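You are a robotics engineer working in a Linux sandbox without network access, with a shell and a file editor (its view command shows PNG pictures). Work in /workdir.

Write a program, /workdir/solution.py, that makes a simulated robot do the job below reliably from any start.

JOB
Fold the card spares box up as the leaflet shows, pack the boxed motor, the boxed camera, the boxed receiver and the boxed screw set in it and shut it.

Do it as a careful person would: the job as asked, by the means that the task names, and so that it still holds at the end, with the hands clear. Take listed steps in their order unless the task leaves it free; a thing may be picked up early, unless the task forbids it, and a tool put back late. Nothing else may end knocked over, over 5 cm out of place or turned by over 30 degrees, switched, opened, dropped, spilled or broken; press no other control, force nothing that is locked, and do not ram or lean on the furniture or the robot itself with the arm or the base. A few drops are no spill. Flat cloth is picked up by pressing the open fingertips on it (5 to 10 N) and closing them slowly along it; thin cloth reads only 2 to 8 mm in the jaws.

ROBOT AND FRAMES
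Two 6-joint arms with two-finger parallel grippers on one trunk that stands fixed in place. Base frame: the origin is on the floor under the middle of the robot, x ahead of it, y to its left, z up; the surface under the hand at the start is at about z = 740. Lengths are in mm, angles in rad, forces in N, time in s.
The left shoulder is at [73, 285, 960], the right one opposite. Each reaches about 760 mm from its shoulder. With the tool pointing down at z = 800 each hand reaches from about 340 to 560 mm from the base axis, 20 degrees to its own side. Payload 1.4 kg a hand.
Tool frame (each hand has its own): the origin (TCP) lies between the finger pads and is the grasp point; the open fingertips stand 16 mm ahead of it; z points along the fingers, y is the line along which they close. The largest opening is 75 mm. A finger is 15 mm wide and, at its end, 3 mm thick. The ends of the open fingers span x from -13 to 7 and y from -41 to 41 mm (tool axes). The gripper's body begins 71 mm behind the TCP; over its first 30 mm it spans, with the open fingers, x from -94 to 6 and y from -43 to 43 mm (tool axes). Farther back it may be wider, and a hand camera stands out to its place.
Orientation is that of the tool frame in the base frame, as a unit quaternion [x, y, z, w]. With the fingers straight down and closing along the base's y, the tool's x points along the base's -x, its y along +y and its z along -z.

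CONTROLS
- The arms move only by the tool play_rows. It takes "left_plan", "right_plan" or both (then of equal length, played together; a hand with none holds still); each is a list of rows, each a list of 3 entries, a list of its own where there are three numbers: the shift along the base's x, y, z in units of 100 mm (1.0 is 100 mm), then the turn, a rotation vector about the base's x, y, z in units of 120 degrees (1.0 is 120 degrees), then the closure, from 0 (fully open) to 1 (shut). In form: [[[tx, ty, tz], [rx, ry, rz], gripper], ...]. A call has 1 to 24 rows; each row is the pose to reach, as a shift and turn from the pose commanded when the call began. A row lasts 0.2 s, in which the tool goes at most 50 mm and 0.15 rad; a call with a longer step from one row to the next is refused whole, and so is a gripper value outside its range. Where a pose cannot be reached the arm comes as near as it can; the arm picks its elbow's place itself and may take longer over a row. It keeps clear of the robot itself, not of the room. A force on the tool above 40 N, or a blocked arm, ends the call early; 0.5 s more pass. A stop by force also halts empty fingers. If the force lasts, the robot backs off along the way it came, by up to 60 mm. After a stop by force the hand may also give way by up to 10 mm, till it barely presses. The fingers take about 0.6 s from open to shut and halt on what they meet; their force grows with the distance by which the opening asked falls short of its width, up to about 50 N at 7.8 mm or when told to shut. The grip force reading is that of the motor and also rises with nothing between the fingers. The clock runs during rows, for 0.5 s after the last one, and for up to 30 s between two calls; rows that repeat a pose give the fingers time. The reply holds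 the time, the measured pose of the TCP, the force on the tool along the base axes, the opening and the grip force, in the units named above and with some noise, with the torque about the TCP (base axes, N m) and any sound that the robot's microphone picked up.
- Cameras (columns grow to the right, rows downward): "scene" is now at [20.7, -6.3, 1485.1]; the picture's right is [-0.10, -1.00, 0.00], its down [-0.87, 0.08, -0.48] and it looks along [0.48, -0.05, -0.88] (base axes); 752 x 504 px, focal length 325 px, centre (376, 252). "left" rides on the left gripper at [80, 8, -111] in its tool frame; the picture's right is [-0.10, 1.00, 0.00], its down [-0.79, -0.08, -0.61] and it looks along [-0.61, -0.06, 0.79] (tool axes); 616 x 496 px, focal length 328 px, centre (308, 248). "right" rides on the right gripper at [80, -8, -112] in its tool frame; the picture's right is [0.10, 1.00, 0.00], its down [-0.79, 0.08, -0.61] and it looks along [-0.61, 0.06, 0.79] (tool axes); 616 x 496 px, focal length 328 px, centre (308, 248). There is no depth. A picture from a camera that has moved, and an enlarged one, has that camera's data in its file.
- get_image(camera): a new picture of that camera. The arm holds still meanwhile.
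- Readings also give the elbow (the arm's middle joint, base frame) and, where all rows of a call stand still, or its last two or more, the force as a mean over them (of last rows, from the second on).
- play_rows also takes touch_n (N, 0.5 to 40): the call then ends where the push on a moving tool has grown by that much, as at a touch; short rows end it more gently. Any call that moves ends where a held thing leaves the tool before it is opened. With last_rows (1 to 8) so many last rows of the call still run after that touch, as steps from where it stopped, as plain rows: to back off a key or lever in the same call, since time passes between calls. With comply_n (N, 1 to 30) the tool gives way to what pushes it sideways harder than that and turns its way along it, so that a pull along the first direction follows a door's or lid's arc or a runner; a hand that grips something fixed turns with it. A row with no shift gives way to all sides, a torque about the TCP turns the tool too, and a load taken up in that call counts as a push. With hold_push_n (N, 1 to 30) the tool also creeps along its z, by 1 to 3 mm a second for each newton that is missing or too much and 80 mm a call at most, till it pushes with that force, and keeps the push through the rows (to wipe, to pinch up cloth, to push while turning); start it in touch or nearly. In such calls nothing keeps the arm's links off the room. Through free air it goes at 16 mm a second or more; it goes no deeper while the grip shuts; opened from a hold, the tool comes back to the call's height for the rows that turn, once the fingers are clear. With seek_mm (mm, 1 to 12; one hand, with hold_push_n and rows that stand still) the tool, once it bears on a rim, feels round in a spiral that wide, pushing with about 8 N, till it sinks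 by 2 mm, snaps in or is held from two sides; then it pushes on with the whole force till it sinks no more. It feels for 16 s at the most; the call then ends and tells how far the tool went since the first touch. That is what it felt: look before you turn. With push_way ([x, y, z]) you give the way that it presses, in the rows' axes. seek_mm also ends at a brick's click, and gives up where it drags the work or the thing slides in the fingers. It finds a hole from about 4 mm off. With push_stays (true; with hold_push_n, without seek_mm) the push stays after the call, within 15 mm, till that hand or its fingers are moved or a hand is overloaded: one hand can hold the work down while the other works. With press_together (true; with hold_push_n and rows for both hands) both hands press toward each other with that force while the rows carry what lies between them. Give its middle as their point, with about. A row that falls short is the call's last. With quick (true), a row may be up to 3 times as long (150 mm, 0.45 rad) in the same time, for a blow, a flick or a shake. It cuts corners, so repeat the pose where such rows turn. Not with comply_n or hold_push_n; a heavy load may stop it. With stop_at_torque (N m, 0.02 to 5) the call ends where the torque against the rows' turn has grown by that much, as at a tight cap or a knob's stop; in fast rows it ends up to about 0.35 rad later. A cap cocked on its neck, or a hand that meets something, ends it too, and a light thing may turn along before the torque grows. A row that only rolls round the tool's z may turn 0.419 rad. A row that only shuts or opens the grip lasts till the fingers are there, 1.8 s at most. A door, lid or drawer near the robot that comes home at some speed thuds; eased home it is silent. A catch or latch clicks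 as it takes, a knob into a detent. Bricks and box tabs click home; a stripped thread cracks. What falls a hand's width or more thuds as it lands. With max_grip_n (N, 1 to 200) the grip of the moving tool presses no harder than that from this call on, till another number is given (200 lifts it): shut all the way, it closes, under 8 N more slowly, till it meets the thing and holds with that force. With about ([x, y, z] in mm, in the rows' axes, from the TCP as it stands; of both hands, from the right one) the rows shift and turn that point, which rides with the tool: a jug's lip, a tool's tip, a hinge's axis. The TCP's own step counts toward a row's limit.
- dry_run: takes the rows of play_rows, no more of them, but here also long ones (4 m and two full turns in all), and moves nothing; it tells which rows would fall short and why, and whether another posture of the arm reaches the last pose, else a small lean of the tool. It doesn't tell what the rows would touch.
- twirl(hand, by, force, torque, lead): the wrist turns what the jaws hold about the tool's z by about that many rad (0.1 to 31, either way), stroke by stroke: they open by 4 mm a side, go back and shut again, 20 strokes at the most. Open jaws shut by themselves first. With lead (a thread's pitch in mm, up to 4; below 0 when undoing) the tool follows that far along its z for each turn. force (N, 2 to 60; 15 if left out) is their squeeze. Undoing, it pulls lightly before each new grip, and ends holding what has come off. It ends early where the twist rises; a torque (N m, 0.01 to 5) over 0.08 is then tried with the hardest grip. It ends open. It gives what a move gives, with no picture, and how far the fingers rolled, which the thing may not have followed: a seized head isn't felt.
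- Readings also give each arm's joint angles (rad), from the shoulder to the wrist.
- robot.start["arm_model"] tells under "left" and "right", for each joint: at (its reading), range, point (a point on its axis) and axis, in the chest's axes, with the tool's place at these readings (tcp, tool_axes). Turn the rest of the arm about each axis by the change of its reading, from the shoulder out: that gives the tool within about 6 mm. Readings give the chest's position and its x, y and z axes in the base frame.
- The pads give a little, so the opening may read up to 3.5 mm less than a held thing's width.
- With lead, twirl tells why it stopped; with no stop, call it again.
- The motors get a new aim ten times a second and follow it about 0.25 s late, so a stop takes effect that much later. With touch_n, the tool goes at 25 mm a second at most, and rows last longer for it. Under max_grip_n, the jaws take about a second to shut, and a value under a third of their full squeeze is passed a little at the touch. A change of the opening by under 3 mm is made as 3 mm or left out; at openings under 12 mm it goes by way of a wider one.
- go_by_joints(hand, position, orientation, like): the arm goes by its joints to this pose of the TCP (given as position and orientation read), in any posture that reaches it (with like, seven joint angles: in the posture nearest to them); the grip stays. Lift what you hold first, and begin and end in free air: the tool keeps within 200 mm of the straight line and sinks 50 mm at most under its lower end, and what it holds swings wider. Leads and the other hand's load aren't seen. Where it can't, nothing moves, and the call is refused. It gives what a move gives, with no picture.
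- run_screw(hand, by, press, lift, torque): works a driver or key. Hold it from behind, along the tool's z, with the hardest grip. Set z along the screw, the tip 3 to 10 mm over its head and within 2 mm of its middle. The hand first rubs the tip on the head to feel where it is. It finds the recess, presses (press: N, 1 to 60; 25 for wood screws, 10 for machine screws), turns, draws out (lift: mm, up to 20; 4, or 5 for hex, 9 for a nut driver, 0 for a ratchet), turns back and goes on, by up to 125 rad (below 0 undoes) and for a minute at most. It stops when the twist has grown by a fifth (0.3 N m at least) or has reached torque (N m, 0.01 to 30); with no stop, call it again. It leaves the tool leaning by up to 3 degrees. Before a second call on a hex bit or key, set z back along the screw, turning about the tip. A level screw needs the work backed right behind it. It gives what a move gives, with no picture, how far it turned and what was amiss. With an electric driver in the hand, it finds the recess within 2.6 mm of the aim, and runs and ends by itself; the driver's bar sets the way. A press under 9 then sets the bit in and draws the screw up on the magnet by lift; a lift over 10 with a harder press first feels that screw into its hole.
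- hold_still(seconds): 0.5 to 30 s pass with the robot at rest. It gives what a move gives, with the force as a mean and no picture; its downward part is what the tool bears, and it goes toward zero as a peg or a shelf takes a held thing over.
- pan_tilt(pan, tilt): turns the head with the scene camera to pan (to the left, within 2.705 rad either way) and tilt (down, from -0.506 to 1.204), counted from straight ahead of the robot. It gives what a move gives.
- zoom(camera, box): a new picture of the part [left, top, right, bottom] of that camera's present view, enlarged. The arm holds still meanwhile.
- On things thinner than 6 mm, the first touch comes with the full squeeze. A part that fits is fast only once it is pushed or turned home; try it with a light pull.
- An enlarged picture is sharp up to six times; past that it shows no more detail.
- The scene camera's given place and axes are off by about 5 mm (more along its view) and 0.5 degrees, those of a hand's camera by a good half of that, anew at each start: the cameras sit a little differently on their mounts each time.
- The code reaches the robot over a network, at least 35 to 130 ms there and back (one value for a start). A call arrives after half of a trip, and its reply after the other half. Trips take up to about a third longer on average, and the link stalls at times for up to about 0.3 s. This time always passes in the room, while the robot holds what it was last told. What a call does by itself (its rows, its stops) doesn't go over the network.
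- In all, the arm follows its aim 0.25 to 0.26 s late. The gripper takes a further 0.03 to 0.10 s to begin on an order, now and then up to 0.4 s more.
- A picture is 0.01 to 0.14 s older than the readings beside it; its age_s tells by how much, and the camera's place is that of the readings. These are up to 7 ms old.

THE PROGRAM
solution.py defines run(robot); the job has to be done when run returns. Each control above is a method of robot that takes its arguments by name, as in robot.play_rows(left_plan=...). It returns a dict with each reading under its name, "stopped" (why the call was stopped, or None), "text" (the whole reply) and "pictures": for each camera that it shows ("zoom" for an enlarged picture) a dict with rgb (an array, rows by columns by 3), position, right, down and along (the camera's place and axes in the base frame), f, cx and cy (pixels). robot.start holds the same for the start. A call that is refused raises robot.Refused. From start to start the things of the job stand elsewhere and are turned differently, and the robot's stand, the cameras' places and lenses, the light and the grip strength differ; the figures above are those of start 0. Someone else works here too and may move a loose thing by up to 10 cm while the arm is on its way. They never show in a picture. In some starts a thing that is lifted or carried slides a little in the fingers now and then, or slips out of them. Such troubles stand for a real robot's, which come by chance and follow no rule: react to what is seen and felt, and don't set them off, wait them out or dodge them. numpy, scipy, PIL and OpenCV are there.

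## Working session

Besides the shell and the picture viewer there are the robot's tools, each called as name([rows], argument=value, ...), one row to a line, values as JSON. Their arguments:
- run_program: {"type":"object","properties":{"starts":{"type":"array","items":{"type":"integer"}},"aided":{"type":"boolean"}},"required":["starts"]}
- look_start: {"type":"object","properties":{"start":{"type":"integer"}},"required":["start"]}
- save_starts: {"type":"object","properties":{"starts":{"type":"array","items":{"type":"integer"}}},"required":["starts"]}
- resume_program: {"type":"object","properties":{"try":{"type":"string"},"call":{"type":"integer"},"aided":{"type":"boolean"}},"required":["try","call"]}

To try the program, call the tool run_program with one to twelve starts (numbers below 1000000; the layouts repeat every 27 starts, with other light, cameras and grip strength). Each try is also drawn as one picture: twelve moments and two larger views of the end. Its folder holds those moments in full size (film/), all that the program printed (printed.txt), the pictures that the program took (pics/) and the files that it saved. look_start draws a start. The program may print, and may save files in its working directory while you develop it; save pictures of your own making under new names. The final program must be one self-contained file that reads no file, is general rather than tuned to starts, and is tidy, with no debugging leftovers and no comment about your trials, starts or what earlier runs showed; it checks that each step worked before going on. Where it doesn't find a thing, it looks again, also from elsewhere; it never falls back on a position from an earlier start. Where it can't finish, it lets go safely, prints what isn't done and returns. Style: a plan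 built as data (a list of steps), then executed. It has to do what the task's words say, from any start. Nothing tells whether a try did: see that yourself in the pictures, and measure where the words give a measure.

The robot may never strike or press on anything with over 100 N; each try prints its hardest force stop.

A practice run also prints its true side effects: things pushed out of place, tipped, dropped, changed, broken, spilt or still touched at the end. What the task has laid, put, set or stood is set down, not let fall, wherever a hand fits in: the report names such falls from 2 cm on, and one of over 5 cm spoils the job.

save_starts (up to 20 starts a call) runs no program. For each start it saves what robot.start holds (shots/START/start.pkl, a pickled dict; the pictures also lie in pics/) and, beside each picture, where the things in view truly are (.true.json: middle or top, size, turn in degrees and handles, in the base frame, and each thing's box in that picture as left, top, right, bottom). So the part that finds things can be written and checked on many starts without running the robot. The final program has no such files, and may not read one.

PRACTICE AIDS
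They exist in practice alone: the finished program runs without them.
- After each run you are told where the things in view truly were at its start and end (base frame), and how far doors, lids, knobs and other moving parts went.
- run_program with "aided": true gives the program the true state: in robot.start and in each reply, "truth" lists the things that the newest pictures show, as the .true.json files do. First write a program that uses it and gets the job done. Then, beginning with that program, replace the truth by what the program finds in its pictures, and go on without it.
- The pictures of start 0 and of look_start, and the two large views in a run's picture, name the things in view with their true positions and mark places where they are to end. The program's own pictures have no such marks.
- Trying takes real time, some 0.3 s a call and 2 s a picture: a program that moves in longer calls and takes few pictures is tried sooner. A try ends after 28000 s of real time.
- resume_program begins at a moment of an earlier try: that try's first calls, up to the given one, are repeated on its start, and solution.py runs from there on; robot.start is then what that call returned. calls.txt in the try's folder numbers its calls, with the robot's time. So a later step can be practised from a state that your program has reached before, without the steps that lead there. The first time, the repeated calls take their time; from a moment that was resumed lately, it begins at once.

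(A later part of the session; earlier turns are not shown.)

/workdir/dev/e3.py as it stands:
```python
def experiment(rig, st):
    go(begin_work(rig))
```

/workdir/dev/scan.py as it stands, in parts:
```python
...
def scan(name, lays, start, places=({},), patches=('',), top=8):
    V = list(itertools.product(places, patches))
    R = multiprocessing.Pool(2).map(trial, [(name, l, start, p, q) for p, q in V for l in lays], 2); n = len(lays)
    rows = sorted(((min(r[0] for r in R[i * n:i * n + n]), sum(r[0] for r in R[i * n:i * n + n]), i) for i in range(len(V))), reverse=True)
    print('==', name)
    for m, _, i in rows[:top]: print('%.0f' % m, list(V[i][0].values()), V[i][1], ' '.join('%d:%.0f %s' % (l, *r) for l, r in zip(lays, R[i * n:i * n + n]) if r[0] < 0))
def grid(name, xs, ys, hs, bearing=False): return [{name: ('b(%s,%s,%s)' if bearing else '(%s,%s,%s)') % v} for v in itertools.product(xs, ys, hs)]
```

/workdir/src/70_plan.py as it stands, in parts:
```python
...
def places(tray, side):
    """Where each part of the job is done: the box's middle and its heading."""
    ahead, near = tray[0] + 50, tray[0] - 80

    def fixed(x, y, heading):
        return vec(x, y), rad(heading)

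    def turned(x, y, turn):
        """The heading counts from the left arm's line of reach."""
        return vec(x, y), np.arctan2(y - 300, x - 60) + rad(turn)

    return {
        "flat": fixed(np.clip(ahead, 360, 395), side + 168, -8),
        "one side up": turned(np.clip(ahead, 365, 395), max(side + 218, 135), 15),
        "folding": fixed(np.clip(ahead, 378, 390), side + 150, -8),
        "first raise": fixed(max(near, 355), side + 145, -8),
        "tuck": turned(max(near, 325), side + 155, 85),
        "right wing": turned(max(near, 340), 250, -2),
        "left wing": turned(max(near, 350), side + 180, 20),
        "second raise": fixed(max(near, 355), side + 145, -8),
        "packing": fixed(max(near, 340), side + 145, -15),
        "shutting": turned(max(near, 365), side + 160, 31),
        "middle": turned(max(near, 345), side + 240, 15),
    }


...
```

```bash
cd /workdir && cat dev/scan.py dev/off.py
```

```text
"""step-level clearance scan. scan(steps, layouts, variants) ; variant = function(S, work) that patches things"""
import sys, copy, pickle, multiprocessing, itertools, numpy as np
sys.path.insert(0, '/workdir/dev')
import smoke as K
S = K.S; S.check_grip = lambda *a: None; S.Spy.show = lambda *a: None; S.dbg = lambda *a: None
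NEED = dict(hands=12, plate=6, tub=18, leaf=15, parts=10, limit=4, table=2)
FOLDS = {}
def before(name):
    f = dict.fromkeys(S.PANELS, 0.)
    for n, d in (('left side up', {'left side': 85, 'right side': 18}), ('right side up', {'right side': 85}), ('left front ear', {'left front ear': 72}), ('left back ear in', {'left back ear': 72}), ('right front ear', {'right front ear': 72}), ('right back ear in', {'right back ear': 72}),
                 ('raise the front', {'front wall': 50, 'wall top': 3}), ('upright', {}), ('roll', {'front wall': 90, 'wall top': 80, 'inner wall': 100, 'left side': 88, 'right side': 88}), ('firm the left', {}), ('firm the right', {}), ('raise the back', {'back wall': 44, 'lid': 5}), ('tuck in', {'back wall': 6, 'lid': 3, 'tuck': 56}),
                 ('right wing', {'right wing': 88}), ('left wing', {'left wing': 88}), ('stand', {'back wall': 44, 'lid': 12})):
        if n in name: return f
        f.update(d)
    return f
class Fake(K.Fake):
    def note(s, key, value, info=''):
        k = key.split()[0]; v = value - NEED[k] + (8 if 'aim' in key else 0)
        if v < s.worst[0]: s.worst = (v, key + ('/' + info if isinstance(info, str) and info else ''))
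def trial(job):
    name, lay, start, place, patch = job
    f = Fake(lay); f.worst = (0, ''); S.SMOKE = f
    def spy(rig, rows, **o): f.send(rows); return K.SEND(rig, rows, **o)
    S.Rig.send = spy; S.SPY = S.Spy(f); rig = S.Rig(S.SPY); w = S.Work(rig, None); w.shot = lambda *a: None
    t = f.T['order tray']; w.tray = f.tray; a = S.rad(t['yaw'] + 90); w.side = w.tray[1] + 100 * (abs(np.cos(a)) + abs(np.sin(a))); w.pivot = w.off = np.zeros(2)
    old = w.place
    def pl(n):
        if n in place:
            x, y, hd = place[n](w) if callable(place[n]) else eval(place[n], dict(np=np, side=w.side, tx=w.tray[0], ty=w.tray[1], b=lambda x, y, t: (x, y, S.deg(S.bearing((x, y), t)))))
            return S.vec(x, y), S.rad(hd)
        return old(n)
    w.place = pl; S.park(rig); f.worst = (0, '')
    for nm in name.split('+'):
        step = [s for s in S.PLAN if nm in s.name][0]; w.box = S.Box(*pl(start), before(step.name))
        args = eval(patch, dict(a=step.arguments)) if patch else step.arguments
        step.action(w, *args); S.park(rig)
    return f.worst
def scan(name, lays, start, places=({},), patches=('',), top=8):
    V = list(itertools.product(places, patches))
    R = multiprocessing.Pool(2).map(trial, [(name, l, start, p, q) for p, q in V for l in lays], 2); n = len(lays)
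    rows = sorted(((min(r[0] for r in R[i * n:i * n + n]), sum(r[0] for r in R[i * n:i * n + n]), i) for i in range(len(V))), reverse=True)
    print('==', name)
    for m, _, i in rows[:top]: print('%.0f' % m, list(V[i][0].values()), V[i][1], ' '.join('%d:%.0f %s' % (l, *r) for l, r in zip(lays, R[i * n:i * n + n]) if r[0] < 0))
def grid(name, xs, ys, hs, bearing=False): return [{name: ('b(%s,%s,%s)' if bearing else '(%s,%s,%s)') % v} for v in itertools.product(xs, ys, hs)]
"""offline helpers"""
import glob, numpy as np
np.set_printoptions(suppress=True, precision=1, linewidth=200)
src=''.join(open(f).read() for f in sorted(glob.glob('/workdir/src/*.py')))
def dbg(*a): pass
exec(src)
def sl(h,tip,R):
    q=inverse(h,tip-R@TCP_TO_TIP,R); m=np.minimum(q-JOINT_LOW,JOINT_HIGH-q); return deg(m.min()), int(m.argmin())
import sys as _s, types as _t
_m=_t.ModuleType('solution'); _m.__dict__.update(globals()); _s.modules['solution']=_m; S=_m
_src=open('/workdir/dev/smoke.py').read(); exec(_src[_src.index('def spheres'):_src.index('import glob')])
def ik(h,pose):
    p=pose[0]-pose[1]@TCP_TO_TIP; q=inverse(h,p,pose[1]); s=deg(slack(q))
    return q,(s if norm(chain(h,q)[0]-p)<1 else -10-norm(chain(h,q)[0]-p)/3)
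def margins(poses):
    """poses: {hand: pose} -> (slack deg, hands mm, plate mm, table mm)"""
    B={};s=99;pl=99;tb=99
    for h,p in poses.items():
        q,m=ik(h,p); s=min(s,m); c=B[h]=spheres(h,q,p[2] if len(p)>2 else 0)
        pl=min(pl,(np.hypot(np.maximum(c[:,0]-147,0),np.maximum(c[:,2]-893,0))-c[:,3]).min()); tb=min(tb,(c[30:,2]-c[30:,3]).min()-740)
    d=199
    if len(B)==2:
        a,b=B['left'],B['right']; d=(np.linalg.norm(a[:,None,:3]-b[None,:,:3],axis=2)-a[:,None,3]-b[None,:,3]).min()
    return np.array([s,d,pl,tb])
def worst(L): return np.min([margins(p) for p in L],0)
def merit(m): return min(m[0],(m[1]-15)*.7,m[2]*.8,m[3])
```

```bash
cd /workdir && sed -i "s/S.deg(S.bearing((x, y), t))/S.deg(np.arctan2(y - 300, x - 60)) + t/" dev/scan.py && cat > /tmp/s1.py <<'E'
import sys; sys.path.insert(0,'/workdir/dev')
from scan import *
scan('left wing', [0,1,2,9,21], 'right wing', grid('left wing', ['max(tx-80,350)','max(tx-80,375)'], ['side+180','max(side+180,130)','max(side+190,160)'], [14,20,27], True), ['', "(a[0],(-64,54,32))+a[2:]", "(a[0],a[1],(0,20,-20,-1))+a[3:]"], 12)
E
time python3 /tmp/s1.py
```

```text
== left wing
0 ['b(max(tx-80,350),max(side+180,130),27)']  
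-1 ['b(max(tx-80,350),max(side+190,160),14)']  2:-1 hands/elbow/motor
-3 ['b(max(tx-80,350),max(side+180,130),20)']  2:-3 hands/elbow/motor
-5 ['b(max(tx-80,375),max(side+180,130),27)']  0:-5 tub left/body
-5 ['b(max(tx-80,375),max(side+190,160),14)']  0:-5 hands/elbow/motor 1:-5 hands/elbow/motor 2:-5 hands/elbow/motor 9:-5 hands/elbow/motor
-6 ['b(max(tx-80,375),max(side+180,130),20)']  0:-6 hands/elbow/motor 1:-6 hands/elbow/motor 2:-6 hands/elbow/motor 9:-6 hands/elbow/motor
-10 ['b(max(tx-80,350),max(side+180,130),14)']  0:-4 hands/elbow/motor 1:-4 hands/elbow/motor 2:-10 hands/elbow/motor 9:-4 hands/elbow/motor
-14 ['b(max(tx-80,375),max(side+180,130),14)']  0:-14 hands/elbow/motor 1:-14 hands/elbow/motor 2:-14 hands/elbow/motor 9:-14 hands/elbow/motor
-14 ['b(max(tx-80,350),side+180,27)']  0:-14 limit left j2 1:-0 hands/elbow/motor
-14 ['b(max(tx-80,375),side+180,27)']  0:-14 limit left j2 1:-14 limit left j2 9:-10 limit left j2
-14 ['b(max(tx-80,350),max(side+180,130),27)'] (a[0],a[1],(0,20,-20,-1))+a[3:] 0:-14 limit left j2 1:-14 limit left j2 2:-14 limit left j2 9:-14 limit left j2 21:-6 hands/elbow/motor
-14 ['b(max(tx-80,350),side+180,27)'] (a[0],a[1],(0,20,-20,-1))+a[3:] 0:-14 limit left j2 1:-14 limit left j2 2:-14 limit left j2 9:-14 limit left j2 21:-6 hands/elbow/motor
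real	1m42.156s
user	3m20.482s
sys	0m0.624s
```

```bash
cd /workdir && sed -i 's/"left wing": turned(max(near, 350), side + 180, 20)/"left wing": turned(max(near, 350), max(side + 180, 135), 24)/' src/70_plan.py && LAY="0 2 10 20" dev/go dev/e3.py
```

```text
plate right aim fold_ear:right front ear 10:0 20:0 0:2 2:2 (4) 
hands fold_flap:right wing 2:-0 0:9 10:9 20:9 (4) cam/motor
hands fold_flap:left wing 2:15 (1) elbow/motor
tub left raise_lid:first raise 10:15 (1) motor
smoke done 391 calls 3759 rows
```

run_program(starts=[0,2,10,20,21,23], aided=true)

```text
start 0: the program ran to its end; ended at 601 s after 328 calls; force stops 0; side effects: none; picture: runs/055_start0/film.png
truly, at the start (base frame, mm): card spares box middle [415.0, 50.0, 741.0], turned -67.0 degrees; boxed motor middle [338.0, -191.0, 759.0], turned -84.0 degrees; card spares box inside top [416.0, 50.0, 743.0], turned -67.0 degrees; boxed camera middle [354.0, -279.0, 758.0], turned -76.0 degrees; boxed receiver middle [429.0, -176.0, 754.0], turned -83.0 degrees; boxed screw set middle [445.0, -265.0, 755.0], turned -76.0 degrees; card spares box inner wall middle [277.0, -10.0, 741.0], turned to 0.0 degrees (shut 90.0, open 0.0); card spares box wall top middle [300.0, 0.0, 741.0], turned to -0.0 degrees (shut 90.0, open 0.0); card spares box front wall middle [324.0, 10.0, 741.0], turned to -0.0 degrees (shut 90.0, open 0.0); card spares box left front ear middle [274.0, 119.0, 741.0], turned to -0.0 degrees (shut 90.0, open 0.0); card spares box right front ear middle [368.0, -100.0, 741.0], turned to -0.0 degrees (shut 90.0, open 0.0); card spares box left side middle [368.0, 159.0, 741.0], turned to 0.0 degrees (shut 90.0, open 0.0); order tray middle [392.0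, -228.0, 745.0], turned -80.0 degrees; card spares box right side middle [462.0, -60.0, 741.0], turned to 0.0 degrees (shut 90.0, open 0.0); card spares box back wall middle [506.0, 89.0, 741.0], turned to -0.0 degrees (shut 90.0, open 0.0); card spares box left back ear middle [459.0, 198.0, 741.0], turned to 0.0 degrees (shut 90.0, open 0.0)
truly, at the end (base frame, mm): card spares box middle [352.0, 23.0, 741.0], turned -93.0 degrees; boxed motor middle [338.0, -191.0, 759.0], turned -84.0 degrees; card spares box inside top [353.0, 23.0, 743.0], turned -93.0 degrees; boxed camera middle [354.0, -279.0, 758.0], turned -76.0 degrees; boxed receiver middle [429.0, -176.0, 754.0], turned -83.0 degrees; boxed screw set middle [445.0, -265.0, 755.0], turned -76.0 degrees; order tray middle [392.0, -228.0, 745.0], turned -80.0 degrees; card spares box left side middle [357.0, 126.0, 763.0], turned to 73.3 degrees (shut 90.0, open 0.0); card spares box left front ear middle [274.0, 104.0, 771.0], turned to 72.0 degrees (shut 90.0, open 0.0); card spares box right side middle [347.0, -78.0, 764.0], turned to 78.8 degrees (shut 90.0, open 0.0); card spares box left back ear middle [433.0, 98.0, 770.0], turned to 80.6 degrees (shut 90.0, open 0.0); card spares box right front ear middle [272.0, -46.0, 769.0], turned to 83.8 degrees (shut 90.0, open 0.0); landing pad middle [607.0, -363.0, 764.0], its own corners [[616.0, -369.0, 741.0], [533.0, -275.0, 750.0], [596.0, -312.0, 830.0], [711.0, -477.0, 741.0]], 19% lying open; card spares box right back ear middle [434.0, -61.0, 768.0], turned to 58.7 degrees (shut 90.0, open 0.0); card spares box front wall middle [253.0, 28.0, 742.0], turned to 0.6 degrees (shut 90.0, open 0.0); card spares box wall top middle [227.0, 29.0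, 742.0], turned to 0.4 degrees (shut 90.0, open 0.0)
truly, parts that move: card spares box inner wall turns from 90 (shut) to 0 (open) degrees: 0 at the start, 0 to 0.1 on the way, 0.1 at the end; card spares box wall top turns from 90 (shut) to 0 (open) degrees: -0 at the start, -0 to 0.5 on the way, 0.4 at the end; card spares box front wall turns from 90 (shut) to 0 (open) degrees: -0 at the start, -0 to 1.9 on the way, 0.6 at the end; card spares box left front ear turns from 90 (shut) to 0 (open) degrees: -0 at the start, -18 to 138 on the way, 72 at the end; card spares box right front ear turns from 90 (shut) to 0 (open) degrees: -0 at the start, -24.7 to 158.9 on the way, 83.8 at the end; card spares box left side turns from 90 (shut) to 0 (open) degrees: 0 at the start, 0 to 144.1 on the way, 73.3 at the end; card spares box right side turns from 90 (shut) to 0 (open) degrees: 0 at the start, 0 to 146.5 on the way, 78.8 at the end; card spares box back wall turns from 90 (shut) to 0 (open) degrees: -0 at the start, -0 to 21.9 on the way, 4.6 at the end

start 2: the program ran to its end; ended at 784 s after 462 calls; force stops 0; side effects: none; picture: runs/055_start2/film.png
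truly, at the start (base frame, mm): card spares box middle [474.0, 155.0, 741.0], turned -65.0 degrees; boxed motor middle [394.0, -116.0, 759.0], turned -90.0 degrees; card spares box inside top [475.0, 155.0, 743.0], turned -65.0 degrees; boxed camera middle [401.0, -206.0, 758.0], turned -82.0 degrees; boxed receiver middle [486.0, -112.0, 754.0], turned -89.0 degrees; boxed screw set middle [492.0, -202.0, 755.0], turned -82.0 degrees; order tray middle [443.0, -159.0, 745.0], turned -86.0 degrees; card spares box inner wall middle [337.0, 91.0, 741.0], turned to 0.0 degrees (shut 90.0, open 0.0); card spares box wall top middle [360.0, 102.0, 741.0], turned to -0.0 degrees (shut 90.0, open 0.0); card spares box front wall middle [384.0, 112.0, 741.0], turned to -0.0 degrees (shut 90.0, open 0.0); card spares box left front ear middle [331.0, 219.0, 741.0], turned to -0.0 degrees (shut 90.0, open 0.0); card spares box right front ear middle [432.0, 4.0, 741.0], turned to -0.0 degrees (shut 90.0, open 0.0); landing pad middle [657.0, -313.0, 764.0], its own corners [[666.0, -319.0, 741.0], [583.0, -225.0, 750.0], [646.0, -262.0, 830.0], [761.0, -427.0, 741.0]], 19% lying open; card spares box left side middle [423.0, 262.0, 741.0], turned to 0.0 degrees (shut 90.0, open 0.0); card spares box right side middle [524.0, 47.0, 741.0], turned to 0.0 degrees (shut 90.0, open 0.0); card spares box back wall middle [564.0, 197.0, 741.0], turned to -0.0 degrees (shut 90.0, open 0.0)
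truly, at the end (base frame, mm): card spares box middle [415.0, 296.0, 741.0], turned -108.0 degrees; boxed motor middle [394.0, -117.0, 759.0], turned -90.0 degrees; card spares box inside top [416.0, 296.0, 743.0], turned -108.0 degrees; boxed camera middle [400.0, -207.0, 758.0], turned -82.0 degrees; boxed receiver middle [486.0, -112.0, 754.0], turned -89.0 degrees; boxed screw set middle [492.0, -202.0, 755.0], turned -82.0 degrees; card spares box wall top middle [345.0, 319.0, 787.0], turned to 80.9 degrees (shut 90.0, open 0.0); card spares box front wall middle [341.0, 320.0, 764.0], turned to 89.4 degrees (shut 90.0, open 0.0); card spares box inner wall middle [348.0, 318.0, 765.0], turned to 98.0 degrees (shut 90.0, open 0.0); card spares box right front ear middle [324.0, 255.0, 763.0], turned to 89.6 degrees (shut 90.0, open 0.0); card spares box left side middle [444.0, 388.0, 764.0], turned to 89.7 degrees (shut 90.0, open 0.0); card spares box right side middle [385.0, 205.0, 764.0], turned to 91.7 degrees (shut 90.0, open 0.0); card spares box left back ear middle [505.0, 342.0, 764.0], turned to 91.8 degrees (shut 90.0, open 0.0); card spares box right back ear middle [462.0, 207.0, 763.0], turned to 90.3 degrees (shut 90.0, open 0.0); card spares box back wall middle [509.0, 266.0, 746.0], turned to 11.0 degrees (shut 90.0, open 0.0); order tray middle [443.0, -159.0, 745.0], turned -86.0 degrees
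truly, parts that move: card spares box inner wall turns from 90 (shut) to 0 (open) degrees: 0 at the start, 0 to 102.7 on the way, 98 at the end; card spares box wall top turns from 90 (shut) to 0 (open) degrees: -0 at the start, -0 to 97.8 on the way, 80.9 at the end; card spares box front wall turns from 90 (shut) to 0 (open) degrees: -0 at the start, -0 to 93.8 on the way, 89.4 at the end; card spares box left front ear turns from 90 (shut) to 0 (open) degrees: -0 at the start, -21.1 to 135.1 on the way, 89.6 at the end; card spares box right front ear turns from 90 (shut) to 0 (open) degrees: -0 at the start, -23.4 to 154.1 on the way, 89.6 at the end; card spares box left side turns from 90 (shut) to 0 (open) degrees: 0 at the start, 0 to 145.3 on the way, 89.7 at the end; card spares box right side turns from 90 (shut) to 0 (open) degrees: 0 at the start, 0 to 146.1 on the way, 91.7 at the end; card spares box back wall turns from 90 (shut) to 0 (open) degrees: -0 at the start, -0 to 43.4 on the way, 11 at the end
fold the right wing in: the right hand did not get hold of the front wall
fold the right wing in: the right hand did not get hold of the front wall
fold the right wing in: the right hand did not get hold of the front wall

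start 10: the program ran to its end; ended at 1281 s after 762 calls; force stops 0; side effects: none; picture: runs/055_start10/film.png
truly, at the start (base frame, mm): card spares box middle [328.0, 172.0, 741.0], turned -120.0 degrees; boxed motor middle [236.0, -46.0, 759.0], turned -102.0 degrees; card spares box inside top [329.0, 171.0, 743.0], turned -120.0 degrees; boxed camera middle [224.0, -135.0, 758.0], turned -94.0 degrees; boxed receiver middle [327.0, -61.0, 754.0], turned -101.0 degrees; boxed screw set middle [315.0, -150.0, 755.0], turned -94.0 degrees; order tray middle [276.0, -98.0, 745.0], turned -98.0 degrees; card spares box right back ear middle [353.0, 20.0, 741.0], turned to 0.0 degrees (shut 90.0, open 0.0); card spares box right lid wing middle [443.0, -21.0, 741.0], turned to 0.0 degrees (shut 90.0, open 0.0); card spares box front wall middle [242.0, 222.0, 741.0], turned to -0.0 degrees (shut 90.0, open 0.0); card spares box right side middle [268.0, 69.0, 741.0], turned to 0.0 degrees (shut 90.0, open 0.0); card spares box wall top middle [220.0, 235.0, 741.0], turned to -0.0 degrees (shut 90.0, open 0.0); card spares box right front ear middle [180.0, 121.0, 741.0], turned to -0.0 degrees (shut 90.0, open 0.0); card spares box back wall middle [414.0, 122.0, 741.0], turned to -0.0 degrees (shut 90.0, open 0.0); card spares box inner wall middle [198.0, 248.0, 741.0], turned to 0.0 degrees (shut 90.0, open 0.0); card spares box left side middle [388.0, 275.0, 741.0], turned to 0.0 degrees (shut 90.0, open 0.0)
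truly, at the end (base frame, mm): card spares box middle [254.0, 139.0, 741.0], turned -55.0 degrees; boxed motor middle [214.0, 157.0, 758.0], turned -54.0 degrees; card spares box inside top [256.0, 140.0, 743.0], turned -55.0 degrees; boxed camera middle [259.0, 96.0, 757.0], turned -52.0 degrees; boxed receiver middle [263.0, 193.0, 753.0], turned -56.0 degrees; boxed screw set middle [305.0, 129.0, 754.0], turned -57.0 degrees; card spares box left lid wing middle [260.0, 256.0, 844.0], turned to 87.0 degrees (shut 90.0, open 0.0); card spares box lid flap middle [299.0, 170.0, 921.0], turned to 54.9 degrees (shut 90.0, open 0.0); card spares box lid middle [327.0, 190.0, 845.0], turned to 54.7 degrees (shut 90.0, open 0.0); card spares box left back ear middle [274.0, 239.0, 764.0], turned to 91.5 degrees (shut 90.0, open 0.0); card spares box left side middle [199.0, 219.0, 764.0], turned to 89.9 degrees (shut 90.0, open 0.0); card spares box back wall middle [329.0, 191.0, 759.0], turned to 49.5 degrees (shut 90.0, open 0.0); card spares box right lid wing middle [366.0, 103.0, 844.0], turned to 86.2 degrees (shut 90.0, open 0.0); landing pad middle [508.0, -263.0, 764.0], its own corners [[516.0, -269.0, 741.0], [433.0, -175.0, 750.0], [496.0, -212.0, 830.0], [611.0, -377.0, 741.0]], 19% lying open; card spares box right back ear middle [355.0, 122.0, 764.0], turned to 90.4 degrees (shut 90.0, open 0.0); card spares box left front ear middle [155.0, 153.0, 764.0], turned to 89.6 degrees (shut 90.0, open 0.0)
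truly, parts that move: card spares box right back ear turns from 90 (shut) to 0 (open) degrees: 0 at the start, -25 to 168.9 on the way, 90.4 at the end; card spares box right lid wing turns from 90 (shut) to 0 (open) degrees: 0 at the start, 0 to 149.9 on the way, 86.2 at the end; card spares box front wall turns from 90 (shut) to 0 (open) degrees: -0 at the start, -1.2 to 93.9 on the way, 89.5 at the end; card spares box right side turns from 90 (shut) to 0 (open) degrees: 0 at the start, 0 to 146.5 on the way, 89.6 at the end; card spares box wall top turns from 90 (shut) to 0 (open) degrees: -0 at the start, -0 to 97.8 on the way, 78.4 at the end; card spares box right front ear turns from 90 (shut) to 0 (open) degrees: -0 at the start, -24.5 to 154.3 on the way, 89.6 at the end; card spares box back wall turns from 90 (shut) to 0 (open) degrees: -0 at the start, -0 to 90.7 on the way, 49.5 at the end; card spares box inner wall turns from 90 (shut) to 0 (open) degrees: 0 at the start, 0 to 102 on the way, 100.5 at the end
fold the left back ear in: stopped in row 11 (right hand): the arm was blocked (hand on something outside); the commanded pose is now the measured one

start 20: the program ran to its end; ended at 124 s after 87 calls; force stops 0; side effects: none; picture: runs/055_start20/film.png
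truly, at the start (base frame, mm): card spares box middle [363.0, 84.0, 741.0], turned -64.0 degrees; boxed motor middle [214.0, -157.0, 759.0], turned -88.0 degrees; card spares box inside top [365.0, 85.0, 743.0], turned -64.0 degrees; boxed camera middle [224.0, -247.0, 758.0], turned -80.0 degrees; boxed receiver middle [306.0, -149.0, 754.0], turned -87.0 degrees; boxed screw set middle [316.0, -238.0, 755.0], turned -80.0 degrees; card spares box wall top middle [250.0, 30.0, 741.0], turned to -0.0 degrees (shut 90.0, open 0.0); card spares box front wall middle [274.0, 41.0, 741.0], turned to -0.0 degrees (shut 90.0, open 0.0); card spares box inner wall middle [227.0, 19.0, 741.0], turned to 0.0 degrees (shut 90.0, open 0.0); card spares box right front ear middle [323.0, -67.0, 741.0], turned to -0.0 degrees (shut 90.0, open 0.0); card spares box left front ear middle [220.0, 147.0, 741.0], turned to -0.0 degrees (shut 90.0, open 0.0); card spares box right side middle [415.0, -23.0, 741.0], turned to 0.0 degrees (shut 90.0, open 0.0); order tray middle [265.0, -198.0, 745.0], turned -84.0 degrees; card spares box left side middle [311.0, 192.0, 741.0], turned to 0.0 degrees (shut 90.0, open 0.0); card spares box back wall middle [453.0, 127.0, 741.0], turned to -0.0 degrees (shut 90.0, open 0.0); card spares box right back ear middle [504.0, 20.0, 741.0], turned to 0.0 degrees (shut 90.0, open 0.0)
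truly, at the end (base frame, mm): card spares box middle [327.0, 66.0, 742.0], turned -80.0 degrees; boxed motor middle [214.0, -158.0, 759.0], turned -88.0 degrees; card spares box inside top [329.0, 66.0, 743.0], turned -80.0 degrees; boxed camera middle [224.0, -247.0, 758.0], turned -80.0 degrees; boxed receiver middle [306.0, -150.0, 754.0], turned -87.0 degrees; boxed screw set middle [316.0, -239.0, 755.0], turned -80.0 degrees; order tray middle [265.0, -198.0, 745.0], turned -84.0 degrees; card spares box left side middle [306.0, 183.0, 742.0], turned to 0.0 degrees (shut 90.0, open 0.0); landing pad middle [507.0, -363.0, 764.0], its own corners [[516.0, -369.0, 741.0], [433.0, -275.0, 750.0], [496.0, -312.0, 830.0], [611.0, -477.0, 741.0]], 19% lying open; card spares box left back ear middle [403.0, 200.0, 742.0], turned to 0.0 degrees (shut 90.0, open 0.0); card spares box left front ear middle [206.0, 164.0, 742.0], turned to 0.0 degrees (shut 90.0, open 0.0); card spares box left lid wing middle [501.0, 208.0, 742.0], turned to 0.0 degrees (shut 90.0, open 0.0); blue club t-shirt middle [542.0, 526.0, 779.0], its own corners (two of the hem, then the upper outer ends) [[547.0, 607.0, 746.0], [565.0, 531.0, 745.0], [444.0, 510.0, 745.0], [615.0, 587.0, 747.0]], the middle of its top edge [489.0, 434.0, 746.0], 17% lying open; card spares box right front ear middle [249.0, -70.0, 742.0], turned to 0.0 degrees (shut 90.0, open 0.0); shirt tub middle [532.0, 535.0, 782.0], turned 180.0 degrees; card spares box back wall middle [425.0, 83.0, 742.0], turned to 0.0 degrees (shut 90.0, open 0.0)
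truly, parts that move: card spares box wall top turns from 90 (shut) to 0 (open) degrees: -0 at the start, -0 to -0 on the way, -0 at the end; card spares box front wall turns from 90 (shut) to 0 (open) degrees: -0 at the start, -0 to -0 on the way, 0 at the end; card spares box inner wall turns from 90 (shut) to 0 (open) degrees: 0 at the start, 0 to 0 on the way, 0 at the end; card spares box right front ear turns from 90 (shut) to 0 (open) degrees: -0 at the start, -0 to 0.1 on the way, 0 at the end; card spares box left front ear turns from 90 (shut) to 0 (open) degrees: -0 at the start, -0 to -0 on the way, 0 at the end; card spares box right side turns from 90 (shut) to 0 (open) degrees: 0 at the start, 0 to 0 on the way, 0 at the end; card spares box left side turns from 90 (shut) to 0 (open) degrees: 0 at the start, 0 to 0 on the way, 0 at the end; card spares box back wall turns from 90 (shut) to 0 (open) degrees: -0 at the start, -0 to -0 on the way, 0 at the end

start 21: the program ran to its end; ended at 438 s after 227 calls; force stops 0; side effects: none; picture: runs/055_start21/film.png
truly, at the start (base frame, mm): card spares box middle [414.0, 203.0, 741.0], turned -99.0 degrees; boxed motor middle [284.0, -38.0, 759.0], turned -101.0 degrees; card spares box inside top [416.0, 202.0, 743.0], turned -99.0 degrees; boxed camera middle [273.0, -127.0, 758.0], turned -93.0 degrees; boxed receiver middle [375.0, -51.0, 754.0], turned -101.0 degrees; boxed screw set middle [364.0, -140.0, 755.0], turned -93.0 degrees; order tray middle [324.0, -89.0, 745.0], turned -97.0 degrees; card spares box front wall middle [316.0, 219.0, 741.0], turned to -0.0 degrees (shut 90.0, open 0.0); card spares box wall top middle [290.0, 223.0, 741.0], turned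 to -0.0 degrees (shut 90.0, open 0.0); card spares box inner wall middle [265.0, 227.0, 741.0], turned to 0.0 degrees (shut 90.0, open 0.0); card spares box right front ear middle [294.0, 102.0, 741.0], turned to -0.0 degrees (shut 90.0, open 0.0); card spares box left front ear middle [332.0, 336.0, 741.0], turned to -0.0 degrees (shut 90.0, open 0.0); card spares box right side middle [395.0, 85.0, 741.0], turned to 0.0 degrees (shut 90.0, open 0.0); card spares box left side middle [433.0, 320.0, 741.0], turned to 0.0 degrees (shut 90.0, open 0.0); card spares box back wall middle [512.0, 187.0, 741.0], turned to -0.0 degrees (shut 90.0, open 0.0); card spares box right back ear middle [492.0, 70.0, 741.0], turned to 0.0 degrees (shut 90.0, open 0.0)
truly, at the end (base frame, mm): card spares box middle [382.0, 182.0, 741.0], turned -98.0 degrees; boxed motor middle [284.0, -38.0, 759.0], turned -101.0 degrees; card spares box inside top [384.0, 182.0, 743.0], turned -98.0 degrees; boxed camera middle [273.0, -127.0, 758.0], turned -93.0 degrees; boxed receiver middle [375.0, -51.0, 754.0], turned -101.0 degrees; boxed screw set middle [364.0, -140.0, 755.0], turned -93.0 degrees; card spares box left front ear middle [313.0, 263.0, 765.0], turned to 76.3 degrees (shut 90.0, open 0.0); card spares box left side middle [396.0, 279.0, 764.0], turned to 87.8 degrees (shut 90.0, open 0.0); card spares box wall top middle [258.0, 200.0, 742.0], turned to -0.0 degrees (shut 90.0, open 0.0); card spares box front wall middle [284.0, 196.0, 742.0], turned to 0.1 degrees (shut 90.0, open 0.0); card spares box inner wall middle [233.0, 203.0, 742.0], turned to -0.0 degrees (shut 90.0, open 0.0); card spares box left back ear middle [475.0, 244.0, 765.0], turned to 65.9 degrees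 (shut 90.0, open 0.0); card spares box right front ear middle [268.0, 94.0, 764.0], turned to -13.3 degrees (shut 90.0, open 0.0); landing pad middle [558.0, -263.0, 764.0], its own corners [[566.0, -269.0, 741.0], [483.0, -175.0, 750.0], [546.0, -212.0, 830.0], [661.0, -377.0, 741.0]], 19% lying open; card spares box right side middle [369.0, 86.0, 764.0], turned to 87.7 degrees (shut 90.0, open 0.0); order tray middle [324.0, -89.0, 745.0], turned -97.0 degrees
truly, parts that move: card spares box front wall turns from 90 (shut) to 0 (open) degrees: -0 at the start, -0 to 7.2 on the way, 0.1 at the end; card spares box wall top turns from 90 (shut) to 0 (open) degrees: -0 at the start, -0 to -0 on the way, -0 at the end; card spares box inner wall turns from 90 (shut) to 0 (open) degrees: 0 at the start, 0 to 0 on the way, -0 at the end; card spares box right front ear turns from 90 (shut) to 0 (open) degrees: -0 at the start, -27.8 to -0 on the way, -13.3 at the end; card spares box left front ear turns from 90 (shut) to 0 (open) degrees: -0 at the start, -23.8 to 145 on the way, 76.3 at the end; card spares box right side turns from 90 (shut) to 0 (open) degrees: 0 at the start, 0 to 147.6 on the way, 87.7 at the end; card spares box left side turns from 90 (shut) to 0 (open) degrees: 0 at the start, 0 to 146.3 on the way, 87.8 at the end; card spares box back wall turns from 90 (shut) to 0 (open) degrees: -0 at the start, -0 to 21 on the way, 3.1 at the end

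start 23: the program ran to its end; ended at 1207 s after 716 calls; force stops 0; side effects: none; picture: runs/055_start23/film.png
truly, at the start (base frame, mm): card spares box middle [451.0, 51.0, 741.0], turned -94.0 degrees; boxed motor middle [341.0, -156.0, 759.0], turned -106.0 degrees; card spares box inside top [453.0, 51.0, 743.0], turned -94.0 degrees; boxed camera middle [322.0, -244.0, 758.0], turned -99.0 degrees; boxed receiver middle [431.0, -178.0, 754.0], turned -106.0 degrees; boxed screw set middle [411.0, -266.0, 755.0], turned -99.0 degrees; order tray middle [376.0, -211.0, 745.0], turned -103.0 degrees; card spares box inner wall middle [301.0, 62.0, 741.0], turned to 0.0 degrees (shut 90.0, open 0.0); card spares box wall top middle [326.0, 61.0, 741.0], turned to -0.0 degrees (shut 90.0, open 0.0); card spares box front wall middle [352.0, 59.0, 741.0], turned to -0.0 degrees (shut 90.0, open 0.0); card spares box right front ear middle [341.0, -60.0, 741.0], turned to -0.0 degrees (shut 90.0, open 0.0); card spares box left front ear middle [359.0, 177.0, 741.0], turned to -0.0 degrees (shut 90.0, open 0.0); card spares box right side middle [442.0, -68.0, 741.0], turned to 0.0 degrees (shut 90.0, open 0.0); card spares box left side middle [460.0, 170.0, 741.0], turned to 0.0 degrees (shut 90.0, open 0.0); card spares box right back ear middle [540.0, -75.0, 741.0], turned to 0.0 degrees (shut 90.0, open 0.0); card spares box back wall middle [550.0, 43.0, 741.0], turned to -0.0 degrees (shut 90.0, open 0.0)
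truly, at the end (base frame, mm): card spares box middle [350.0, 162.0, 741.0], turned -101.0 degrees; boxed motor middle [336.0, 202.0, 758.0], turned -101.0 degrees; card spares box inside top [351.0, 161.0, 743.0], turned -101.0 degrees; boxed camera middle [320.0, 130.0, 757.0], turned -99.0 degrees; boxed receiver middle [398.0, 155.0, 753.0], turned -111.0 degrees; boxed screw set middle [372.0, 109.0, 754.0], turned -112.0 degrees; card spares box lid flap middle [413.0, 149.0, 932.0], turned to 5.5 degrees (shut 90.0, open 0.0); card spares box left lid wing middle [437.0, 239.0, 844.0], turned to 88.1 degrees (shut 90.0, open 0.0); card spares box left front ear middle [291.0, 243.0, 764.0], turned to 89.6 degrees (shut 90.0, open 0.0); card spares box left side middle [368.0, 257.0, 764.0], turned to 89.6 degrees (shut 90.0, open 0.0); card spares box wall top middle [277.0, 176.0, 787.0], turned to 83.3 degrees (shut 90.0, open 0.0); card spares box inner wall middle [281.0, 175.0, 765.0], turned to 95.7 degrees (shut 90.0, open 0.0); card spares box front wall middle [274.0, 176.0, 764.0], turned to 89.4 degrees (shut 90.0, open 0.0); card spares box lid middle [436.0, 145.0, 846.0], turned to 54.0 degrees (shut 90.0, open 0.0); order tray middle [376.0, -211.0, 745.0], turned -103.0 degrees; card spares box left back ear middle [435.0, 218.0, 764.0], turned to 89.5 degrees (shut 90.0, open 0.0)
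truly, parts that move: card spares box inner wall turns from 90 (shut) to 0 (open) degrees: 0 at the start, 0 to 98.2 on the way, 95.7 at the end; card spares box wall top turns from 90 (shut) to 0 (open) degrees: -0 at the start, -0 to 98.4 on the way, 83.3 at the end; card spares box front wall turns from 90 (shut) to 0 (open) degrees: -0 at the start, -0 to 99.1 on the way, 89.4 at the end; card spares box right front ear turns from 90 (shut) to 0 (open) degrees: -0 at the start, -27.5 to 159.3 on the way, 89.6 at the end; card spares box left front ear turns from 90 (shut) to 0 (open) degrees: -0 at the start, -20.7 to 143.2 on the way, 89.6 at the end; card spares box right side turns from 90 (shut) to 0 (open) degrees: 0 at the start, 0 to 147.5 on the way, 89.6 at the end; card spares box left side turns from 90 (shut) to 0 (open) degrees: 0 at the start, 0 to 145.1 on the way, 89.6 at the end; card spares box right back ear turns from 90 (shut) to 0 (open) degrees: 0 at the start, -27.8 to 168.1 on the way, 90.5 at the end
shut the lid: the right hand did not get hold of the front wall
```

```bash
cd /workdir; mkdir -p keep/055 && cp -r runs/055_start* keep/055/ && du -sh keep runs; df -h . | tail -1; cut -c1-230 runs/055_start20/out.txt; cut -c1-230 runs/055_start21/out.txt
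```

```text
731M	keep
912M	runs
/dev/vda        252G  3.7G   78G   5% /
blank [357.  85.] 25.00 off [-6.  1.] -0.69 tray [ 255.6 -195.8] -85.89
left misfit [0.6 0.8 1.  1.  0.5 0.9 0.4 0.5]
right misfit [1.4 1.1 0.6 0.9 0.8 1.1 0.6 0.5]
44 LOOK | box 363,84,741 -64 0   | 
MARK lay the blank straight 0 call 44
58 LOOK | box 325,68,742 -78 0   | 
MARK lay the blank straight 1 call 58
72 LOOK | box 327,61,742 -78 0   | 
MARK lay the blank straight 2 call 72
86 LOOK | box 327,66,742 -80 0   | 
LEFT ['lay the blank straight']
MARK end call 86
blank [420. 202.] -10.00 off [ 6. -1.] -0.88 tray [325.5 -88.6] 22.86
left misfit [0.6 0.5 0.8 0.9 0.3 1.1 0.5 0.5]
right misfit [1.5 0.7 0.7 1.2 0.9 1.  0.8 1.1]
44 LOOK | box 414,203,741 -99 0   | 
MARK lay the blank straight 0 call 44
58 LOOK | box 360,189,742 -99 0   | 
MARK fold the left side up 0 call 58
77   laid | box 359,182,745 -99 1  B=5 F=1 L=51 R=19 | L [18 99 23] l-34,38 o2.1 F[ 2  2 -1]
92 LOOK | box 371,240,741 -85 0  B=3 lbe=-11 lfe=-11 L=85 R=19 | 
MARK fold the right side up 0 call 92
113 LOOK | box 380,177,741 -97 0  B=3 lbe=-11 lfe=-11 L=85 rfe=-13 R=84 | 
MARK fold the left front ear in 0 call 113
123   left front ear | box 380,177,741 -97 0  B=3 lbe=-11 lfe=145 L=76 rbe=-13 rfe=-13 R=84 | L [-41  72  31] l-23,-14 o0.0 F[-3 -1  0] R [ 32 -51   3] l-4,-29 o0.0 F[ 1 -1 19]
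132 LOOK | box 380,178,741 -98 0  lbe=-11 lfe=76 L=76 rfe=-13 R=84 | 
MARK fold the left back ear in 0 call 132
142   left back ear | box 379,177,742 -97 0  lbe=160 lfe=76 L=82 rbe=-15 rlw=1 R=77 | L [49 77 27] l-1,23 o0.0 F[ 4 -1  0] R [ 94 -70   2] l-8,-33 o0.0 F[ 1 -1 19]
151 LOOK | box 378,177,741 -97 0  lbe=84 lfe=76 L=77 rfe=-13 R=77 | 
MARK fold the right front ear in 0 call 151
  # 159 right hand out of reach, approached as far as the arm can: row 3 (row 3: the arm would meet the robot's body; short by 10.0 mm and 0.0 rad)
  # 160 right hand out of reach, approached as far as the arm can: row 1 (row 1: the arm would meet the robot's body; short by 23.0 mm and 0.0 rad)
  # 161 right hand out of reach, approached as far as the arm can: row 1 (row 1: the arm would meet the robot's body; short by 16.0 mm and 0.0 rad)
  # 162 right hand out of reach, approached as far as the arm can: row 1 (row 1: the arm would meet the robot's body; short by 5.0 mm and 0.0 rad)
166   right front ear | box 380,181,747 -97 4  B=4 lbe=74 lfe=76 L=91 rbe=-14 rfe=-13 R=88 | L [40 43  9] l-1,26 o0.0 F[-4 -1 21] R [-48 -84  79] l3,-22 o0.0 F[ 1 -1  0]
176 LOOK | box 379,181,741 -97 0  lbe=74 lfe=76 L=88 rfe=-13 R=88 | 
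MARK fold the right front ear in 1 call 176
  # 184 right hand out of reach, approached as far as the arm can: row 3 (row 3: the arm would meet the robot's body; short by 10.0 mm and 0.0 rad)
  # 185 right hand out of reach, approached as far as the arm can: row 1 (row 1: the arm would meet the robot's body; short by 23.0 mm and 0.0 rad)
  # 186 right hand out of reach, approached as far as the arm can: row 1 (row 1: the arm would meet the robot's body; short by 15.0 mm and 0.0 rad)
  # 187 right hand out of reach, approached as far as the arm can: row 1 (row 1: the arm would meet the robot's body; short by 4.0 mm and 0.0 rad)
191   right front ear | box 381,182,744 -97 2  B=2 lbe=61 lfe=76 L=92 rbe=-14 rfe=-13 R=88 | L [37 47  7] l-0,25 o0.0 F[-3  0 21] R [-48 -76  79] l4,-23 o0.0 F[-2 -4  0]
201 LOOK | box 381,182,741 -97 0  lbe=66 lfe=76 L=88 rfe=-13 R=88 | 
MARK fold the right front ear in 2 call 201
  # 209 right hand out of reach, approached as far as the arm can: row 3 (row 3: the arm would meet the robot's body; short by 8.0 mm and 0.0 rad)
  # 210 right hand out of reach, approached as far as the arm can: row 1 (row 1: the arm would meet the robot's body; short by 23.0 mm and 0.0 rad)
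  # 211 right hand out of reach, approached as far as the arm can: row 1 (row 1: the arm would meet the robot's body; short by 15.0 mm and 0.0 rad)
  # 212 right hand out of reach, approached as far as the arm can: row 1 (row 1: the arm would meet the robot's body; short by 5.0 mm and 0.0 rad)
216   right front ear | box 382,182,746 -98 3  B=3 lbe=61 lfe=76 L=91 rbe=-14 rfe=-13 R=88 | L [38 48  8] l-1,24 o0.0 F[-2  0 23] R [-47 -75  78] l3,-22 o0.0 F[-2 -3  1]
226 LOOK | box 382,182,741 -98 0  lbe=66 lfe=76 L=88 rfe=-13 R=88 | 
LEFT ['fold the right front ear in']
MARK end call 226
```

```bash
cd /workdir && cut -c1-220 runs/055_start0/out.txt | grep -v MARK
```

```text
blank [420.  49.] 22.50 off [ 5. -1.] -0.48 tray [ 394.7 -228.8] -112.95
left misfit [0.8 1.  1.2 1.1 0.8 1.4 0.8 0.5]
right misfit [1.5 0.9 0.8 1.4 1.1 1.6 0.8 1. ]
42 LOOK | box 415,50,741 -67 0   | 
55 LOOK | box 365,50,742 -91 0   | 
68 LOOK | box 383,57,742 -94 0   | 
87   laid | box 385,53,745 -95 2  B=5 F=1 L=50 R=20 | L [ 21 102  23] l-34,37 o2.1 F[-3  0  3]
103 LOOK | box 392,133,742 -101 0  B=4 lbe=-7 lfe=-7 L=84 | 
124 LOOK | box 390,43,742 -97 0  lbe=-7 lfe=-7 L=84 rfe=-11 R=84 | 
134   left front ear | box 390,43,741 -97 0  B=3 lbe=-7 lfe=138 L=77 rbe=-12 rfe=-11 R=84 | L [-42  67  31] l-23,-13 o0.0 F[-3  1  1] R [ 34 -52   1] l0,-23 o0.0 F[ 3  0 20]
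143 LOOK | box 390,44,741 -97 0  lbe=-7 lfe=72 L=76 rfe=-11 R=84 | 
153   left back ear | box 378,34,742 -90 0  lbe=108 lfe=72 L=72 rbe=-13 rlw=1 R=78 | L [54 78 25] l2,24 o0.0 F[ 6 -1  0] R [ 94 -72   1] l-1,-25 o0.0 F[ 0  0 19]
161 LOOK | box 377,34,741 -90 0  lbe=56 lfe=72 L=77 rbe=-12 rfe=-11 R=78 | 
171   left back ear | box 377,33,742 -90 0  lbe=168 lfe=72 L=73 rbe=-12 rlw=1 R=77 | L [38 82 18] l6,23 o0.0 F[ 3 -3 -1] R [ 94 -73   1] l-2,-25 o0.0 F[ 0  1 18]
179 LOOK | box 377,33,741 -90 0  lbe=89 lfe=72 L=72 rbe=-12 rfe=-11 R=77 | 
190   right front ear | box 377,33,741 -90 0  B=2 lbe=81 lfe=72 L=73 rbe=-12 rfe=159 R=82 | L [32 51  2] l1,24 o0.0 F[ 1 -1 19] R [-52 -75  28] l5,-24 o0.0 F[-4 -1  1]
198 LOOK | box 378,33,741 -90 0  lbe=81 lfe=72 L=73 rbe=-12 rfe=84 R=80 | 
208   right back ear | box 367,43,741 -96 0  lbe=81 lfe=72 L=73 rbe=113 rfe=84 rlw=1 R=73 | L [94 72  1] l-0,24 o0.0 F[ 1  0 19] R [ 52 -74  25] l3,-24 o0.0 F[5 2 1]
217 LOOK | box 367,43,741 -96 0  lbe=81 lfe=72 L=73 rfe=84 R=76 | 
228   under | box 362,42,771 -95 10  B=6 lfe=72 L=73 rbe=59 rfe=84 R=71 | L [-164   88    4] l1,38 o0.0 F[-1  3 11] R [ -11 -105   66] l-2,-14 o2.1 F[-3 -2  0]
232   rests | box 361,37,744 -95 2  B=4 F=1 lfe=72 L=73 rbe=59 rfe=84 R=77 | L [-162   88    4] l1,38 o0.0 F[0 4 9] R [ -22 -116  125] l-9,-15 o30.1 F[-1  1 -1]
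237   held | box 360,36,741 -95 0  B=4 F=1 lbe=81 lfe=72 L=73 rbe=59 rfe=84 R=77 | L [-165   79   15] l2,42 o0.0 F[-2  1 -1] R [  6 -24   0] l-4,-26 o74.6 F[ 0  1 20]
239   35 | box 360,36,741 -95 0  B=4 F=1 lbe=81 lfe=72 L=73 rbe=59 rfe=84 R=77 | L [-116   69   53] l-6,43 o0.0 F[-1  1 -2] R [  6 -24   0] l-4,-26 o74.6 F[ 1  1 22]
241   70 | box 360,36,741 -95 0  B=4 F=1 lbe=81 lfe=72 L=73 rbe=59 rfe=84 R=77 | L [-62  73  93] l-8,35 o0.0 F[ 0  0 -3] R [  6 -24   0] l-4,-26 o74.6 F[ 1  1 23]
243   over | box 360,36,741 -95 0  B=4 F=1 lbe=81 lfe=72 L=73 rbe=59 rfe=84 R=77 | L [-15  88  58] l-7,19 o0.0 F[-3  1  0] R [  6 -24   0] l-4,-26 o74.6 F[ 0  0 22]
252 LOOK | box 360,36,741 -95 0  F=1 lbe=81 lfe=72 L=73 rfe=84 R=77 | 
263   under | box 363,35,772 -93 10  B=6 lfe=72 L=73 rbe=59 rfe=84 R=71 | L [-160   88    5] l1,38 o0.0 F[1 2 2] R [  -8 -102   67] l-2,-13 o2.1 F[-3 -1  0]
267   rests | box 355,28,745 -94 2  B=4 F=1 lfe=72 L=73 rbe=59 rfe=84 R=79 | L [-157   87    5] l0,38 o0.0 F[0 2 2] R [ -20 -111  125] l-10,-13 o30.1 F[-1 -1 -2]
272   held | box 355,27,741 -93 0  B=4 F=1 lbe=81 lfe=72 L=73 rbe=59 rfe=84 R=79 | L [-158   80   14] l1,42 o0.0 F[-1  0  0] R [  4 -24   0] l-4,-26 o75.0 F[ 1  2 22]
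274   35 | box 355,27,741 -93 0  B=4 F=1 lbe=81 lfe=72 L=73 rbe=59 rfe=84 R=79 | L [-113   68   54] l-6,44 o0.0 F[-1  1 -3] R [  4 -24   0] l-4,-26 o75.0 F[ 2  2 23]
276   70 | box 355,27,741 -93 0  B=4 F=1 lbe=81 lfe=72 L=73 rbe=59 rfe=84 R=79 | L [-62  70  94] l-9,36 o0.0 F[ 0  1 -2] R [  4 -23   0] l-4,-26 o75.0 F[ 2  1 22]
278   over | box 355,27,741 -93 0  B=4 F=1 lbe=81 lfe=72 L=73 rbe=59 rfe=84 R=79 | L [-16  89  62] l-7,19 o0.0 F[-2  1  2] R [  4 -23   0] l-4,-26 o75.0 F[ 2  1 23]
286 LOOK | box 355,27,741 -93 0  F=1 lbe=81 lfe=72 L=73 rbe=59 rfe=84 R=79 | 
  # 295 left hand out of reach, approached as far as the arm can: row 4 (row 4: the arm would meet the robot's body; short by 25.0 mm and 0.0 rad)
  # 296 left hand out of reach, approached as far as the arm can: row 1 (row 1: the arm would meet the robot's body; short by 14.0 mm and 0.0 rad)
  # 298 left hand out of reach, approached as far as the arm can: row 1 (row 1: the arm would meet the robot's body; short by 12.0 mm and 0.017 rad)
  # 299 left hand out of reach, approached as far as the arm can: row 1 (row 1: the arm would meet the robot's body; short by 5.0 mm and 0.0 rad)
  # 300 left hand out of reach, approached as far as the arm can: row 1 (row 1: the arm would meet the robot's body; short by 4.0 mm and 0.0 rad)
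  # 301 left hand out of reach, approached as far as the arm can: row 1 (row 1: the arm would meet the robot's body; short by 7.0 mm and 0.017 rad)
  # 302 left hand out of reach, approached as far as the arm can: row 1 (row 1: the arm would meet the robot's body; short by 7.0 mm and 0.0 rad)
303   under | box 357,26,772 -92 10  B=6 F=1 lfe=72 L=73 rbe=59 rfe=84 R=72 | L [-162  117   51] l3,38 o0.0 F[0 2 2] R [  -8 -102   69] l-2,-11 o2.1 F[-3 -1 -2]
307   rests | box 352,23,741 -93 0  B=5 F=1 lfe=72 L=73 rbe=59 rfe=84 R=79 | L [-163  117   50] l3,38 o0.0 F[0 1 1] R [ -19 -110  125] l-10,-12 o30.1 F[-1  0 -2]
312   held | box 352,23,741 -93 0  B=5 F=1 lbe=81 lfe=72 L=73 rbe=59 rfe=84 R=79 | L [-154  101   67] l2,45 o0.0 F[-1  2  2] R [  4 -23   1] l-4,-26 o74.7 F[ 0 -1 23]
314   35 | box 352,23,741 -93 0  B=5 F=1 lbe=81 lfe=72 L=73 rbe=59 rfe=84 R=79 | L [-115   89  104] l-5,46 o0.0 F[ 0  1 -2] R [  4 -23   1] l-4,-26 o74.7 F[ 0 -1 22]
316   70 | box 352,23,741 -93 0  B=5 F=1 lbe=81 lfe=72 L=73 rbe=59 rfe=84 R=79 | L [-62  94 141] l-7,38 o0.0 F[ 1  1 -3] R [  3 -23   1] l-4,-26 o74.7 F[ 0 -1 22]
318   over | box 352,23,741 -93 0  B=5 F=1 lbe=81 lfe=72 L=73 rbe=59 rfe=84 R=79 | L [-17 111 106] l-6,21 o0.0 F[-3  0  0] R [  3 -23   1] l-4,-26 o74.7 F[ 1 -1 22]
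327 LOOK | box 352,23,741 -93 0  F=1 lbe=81 lfe=72 L=73 rbe=59 rfe=84 R=79 | 
LEFT ['raise the front wall']
```

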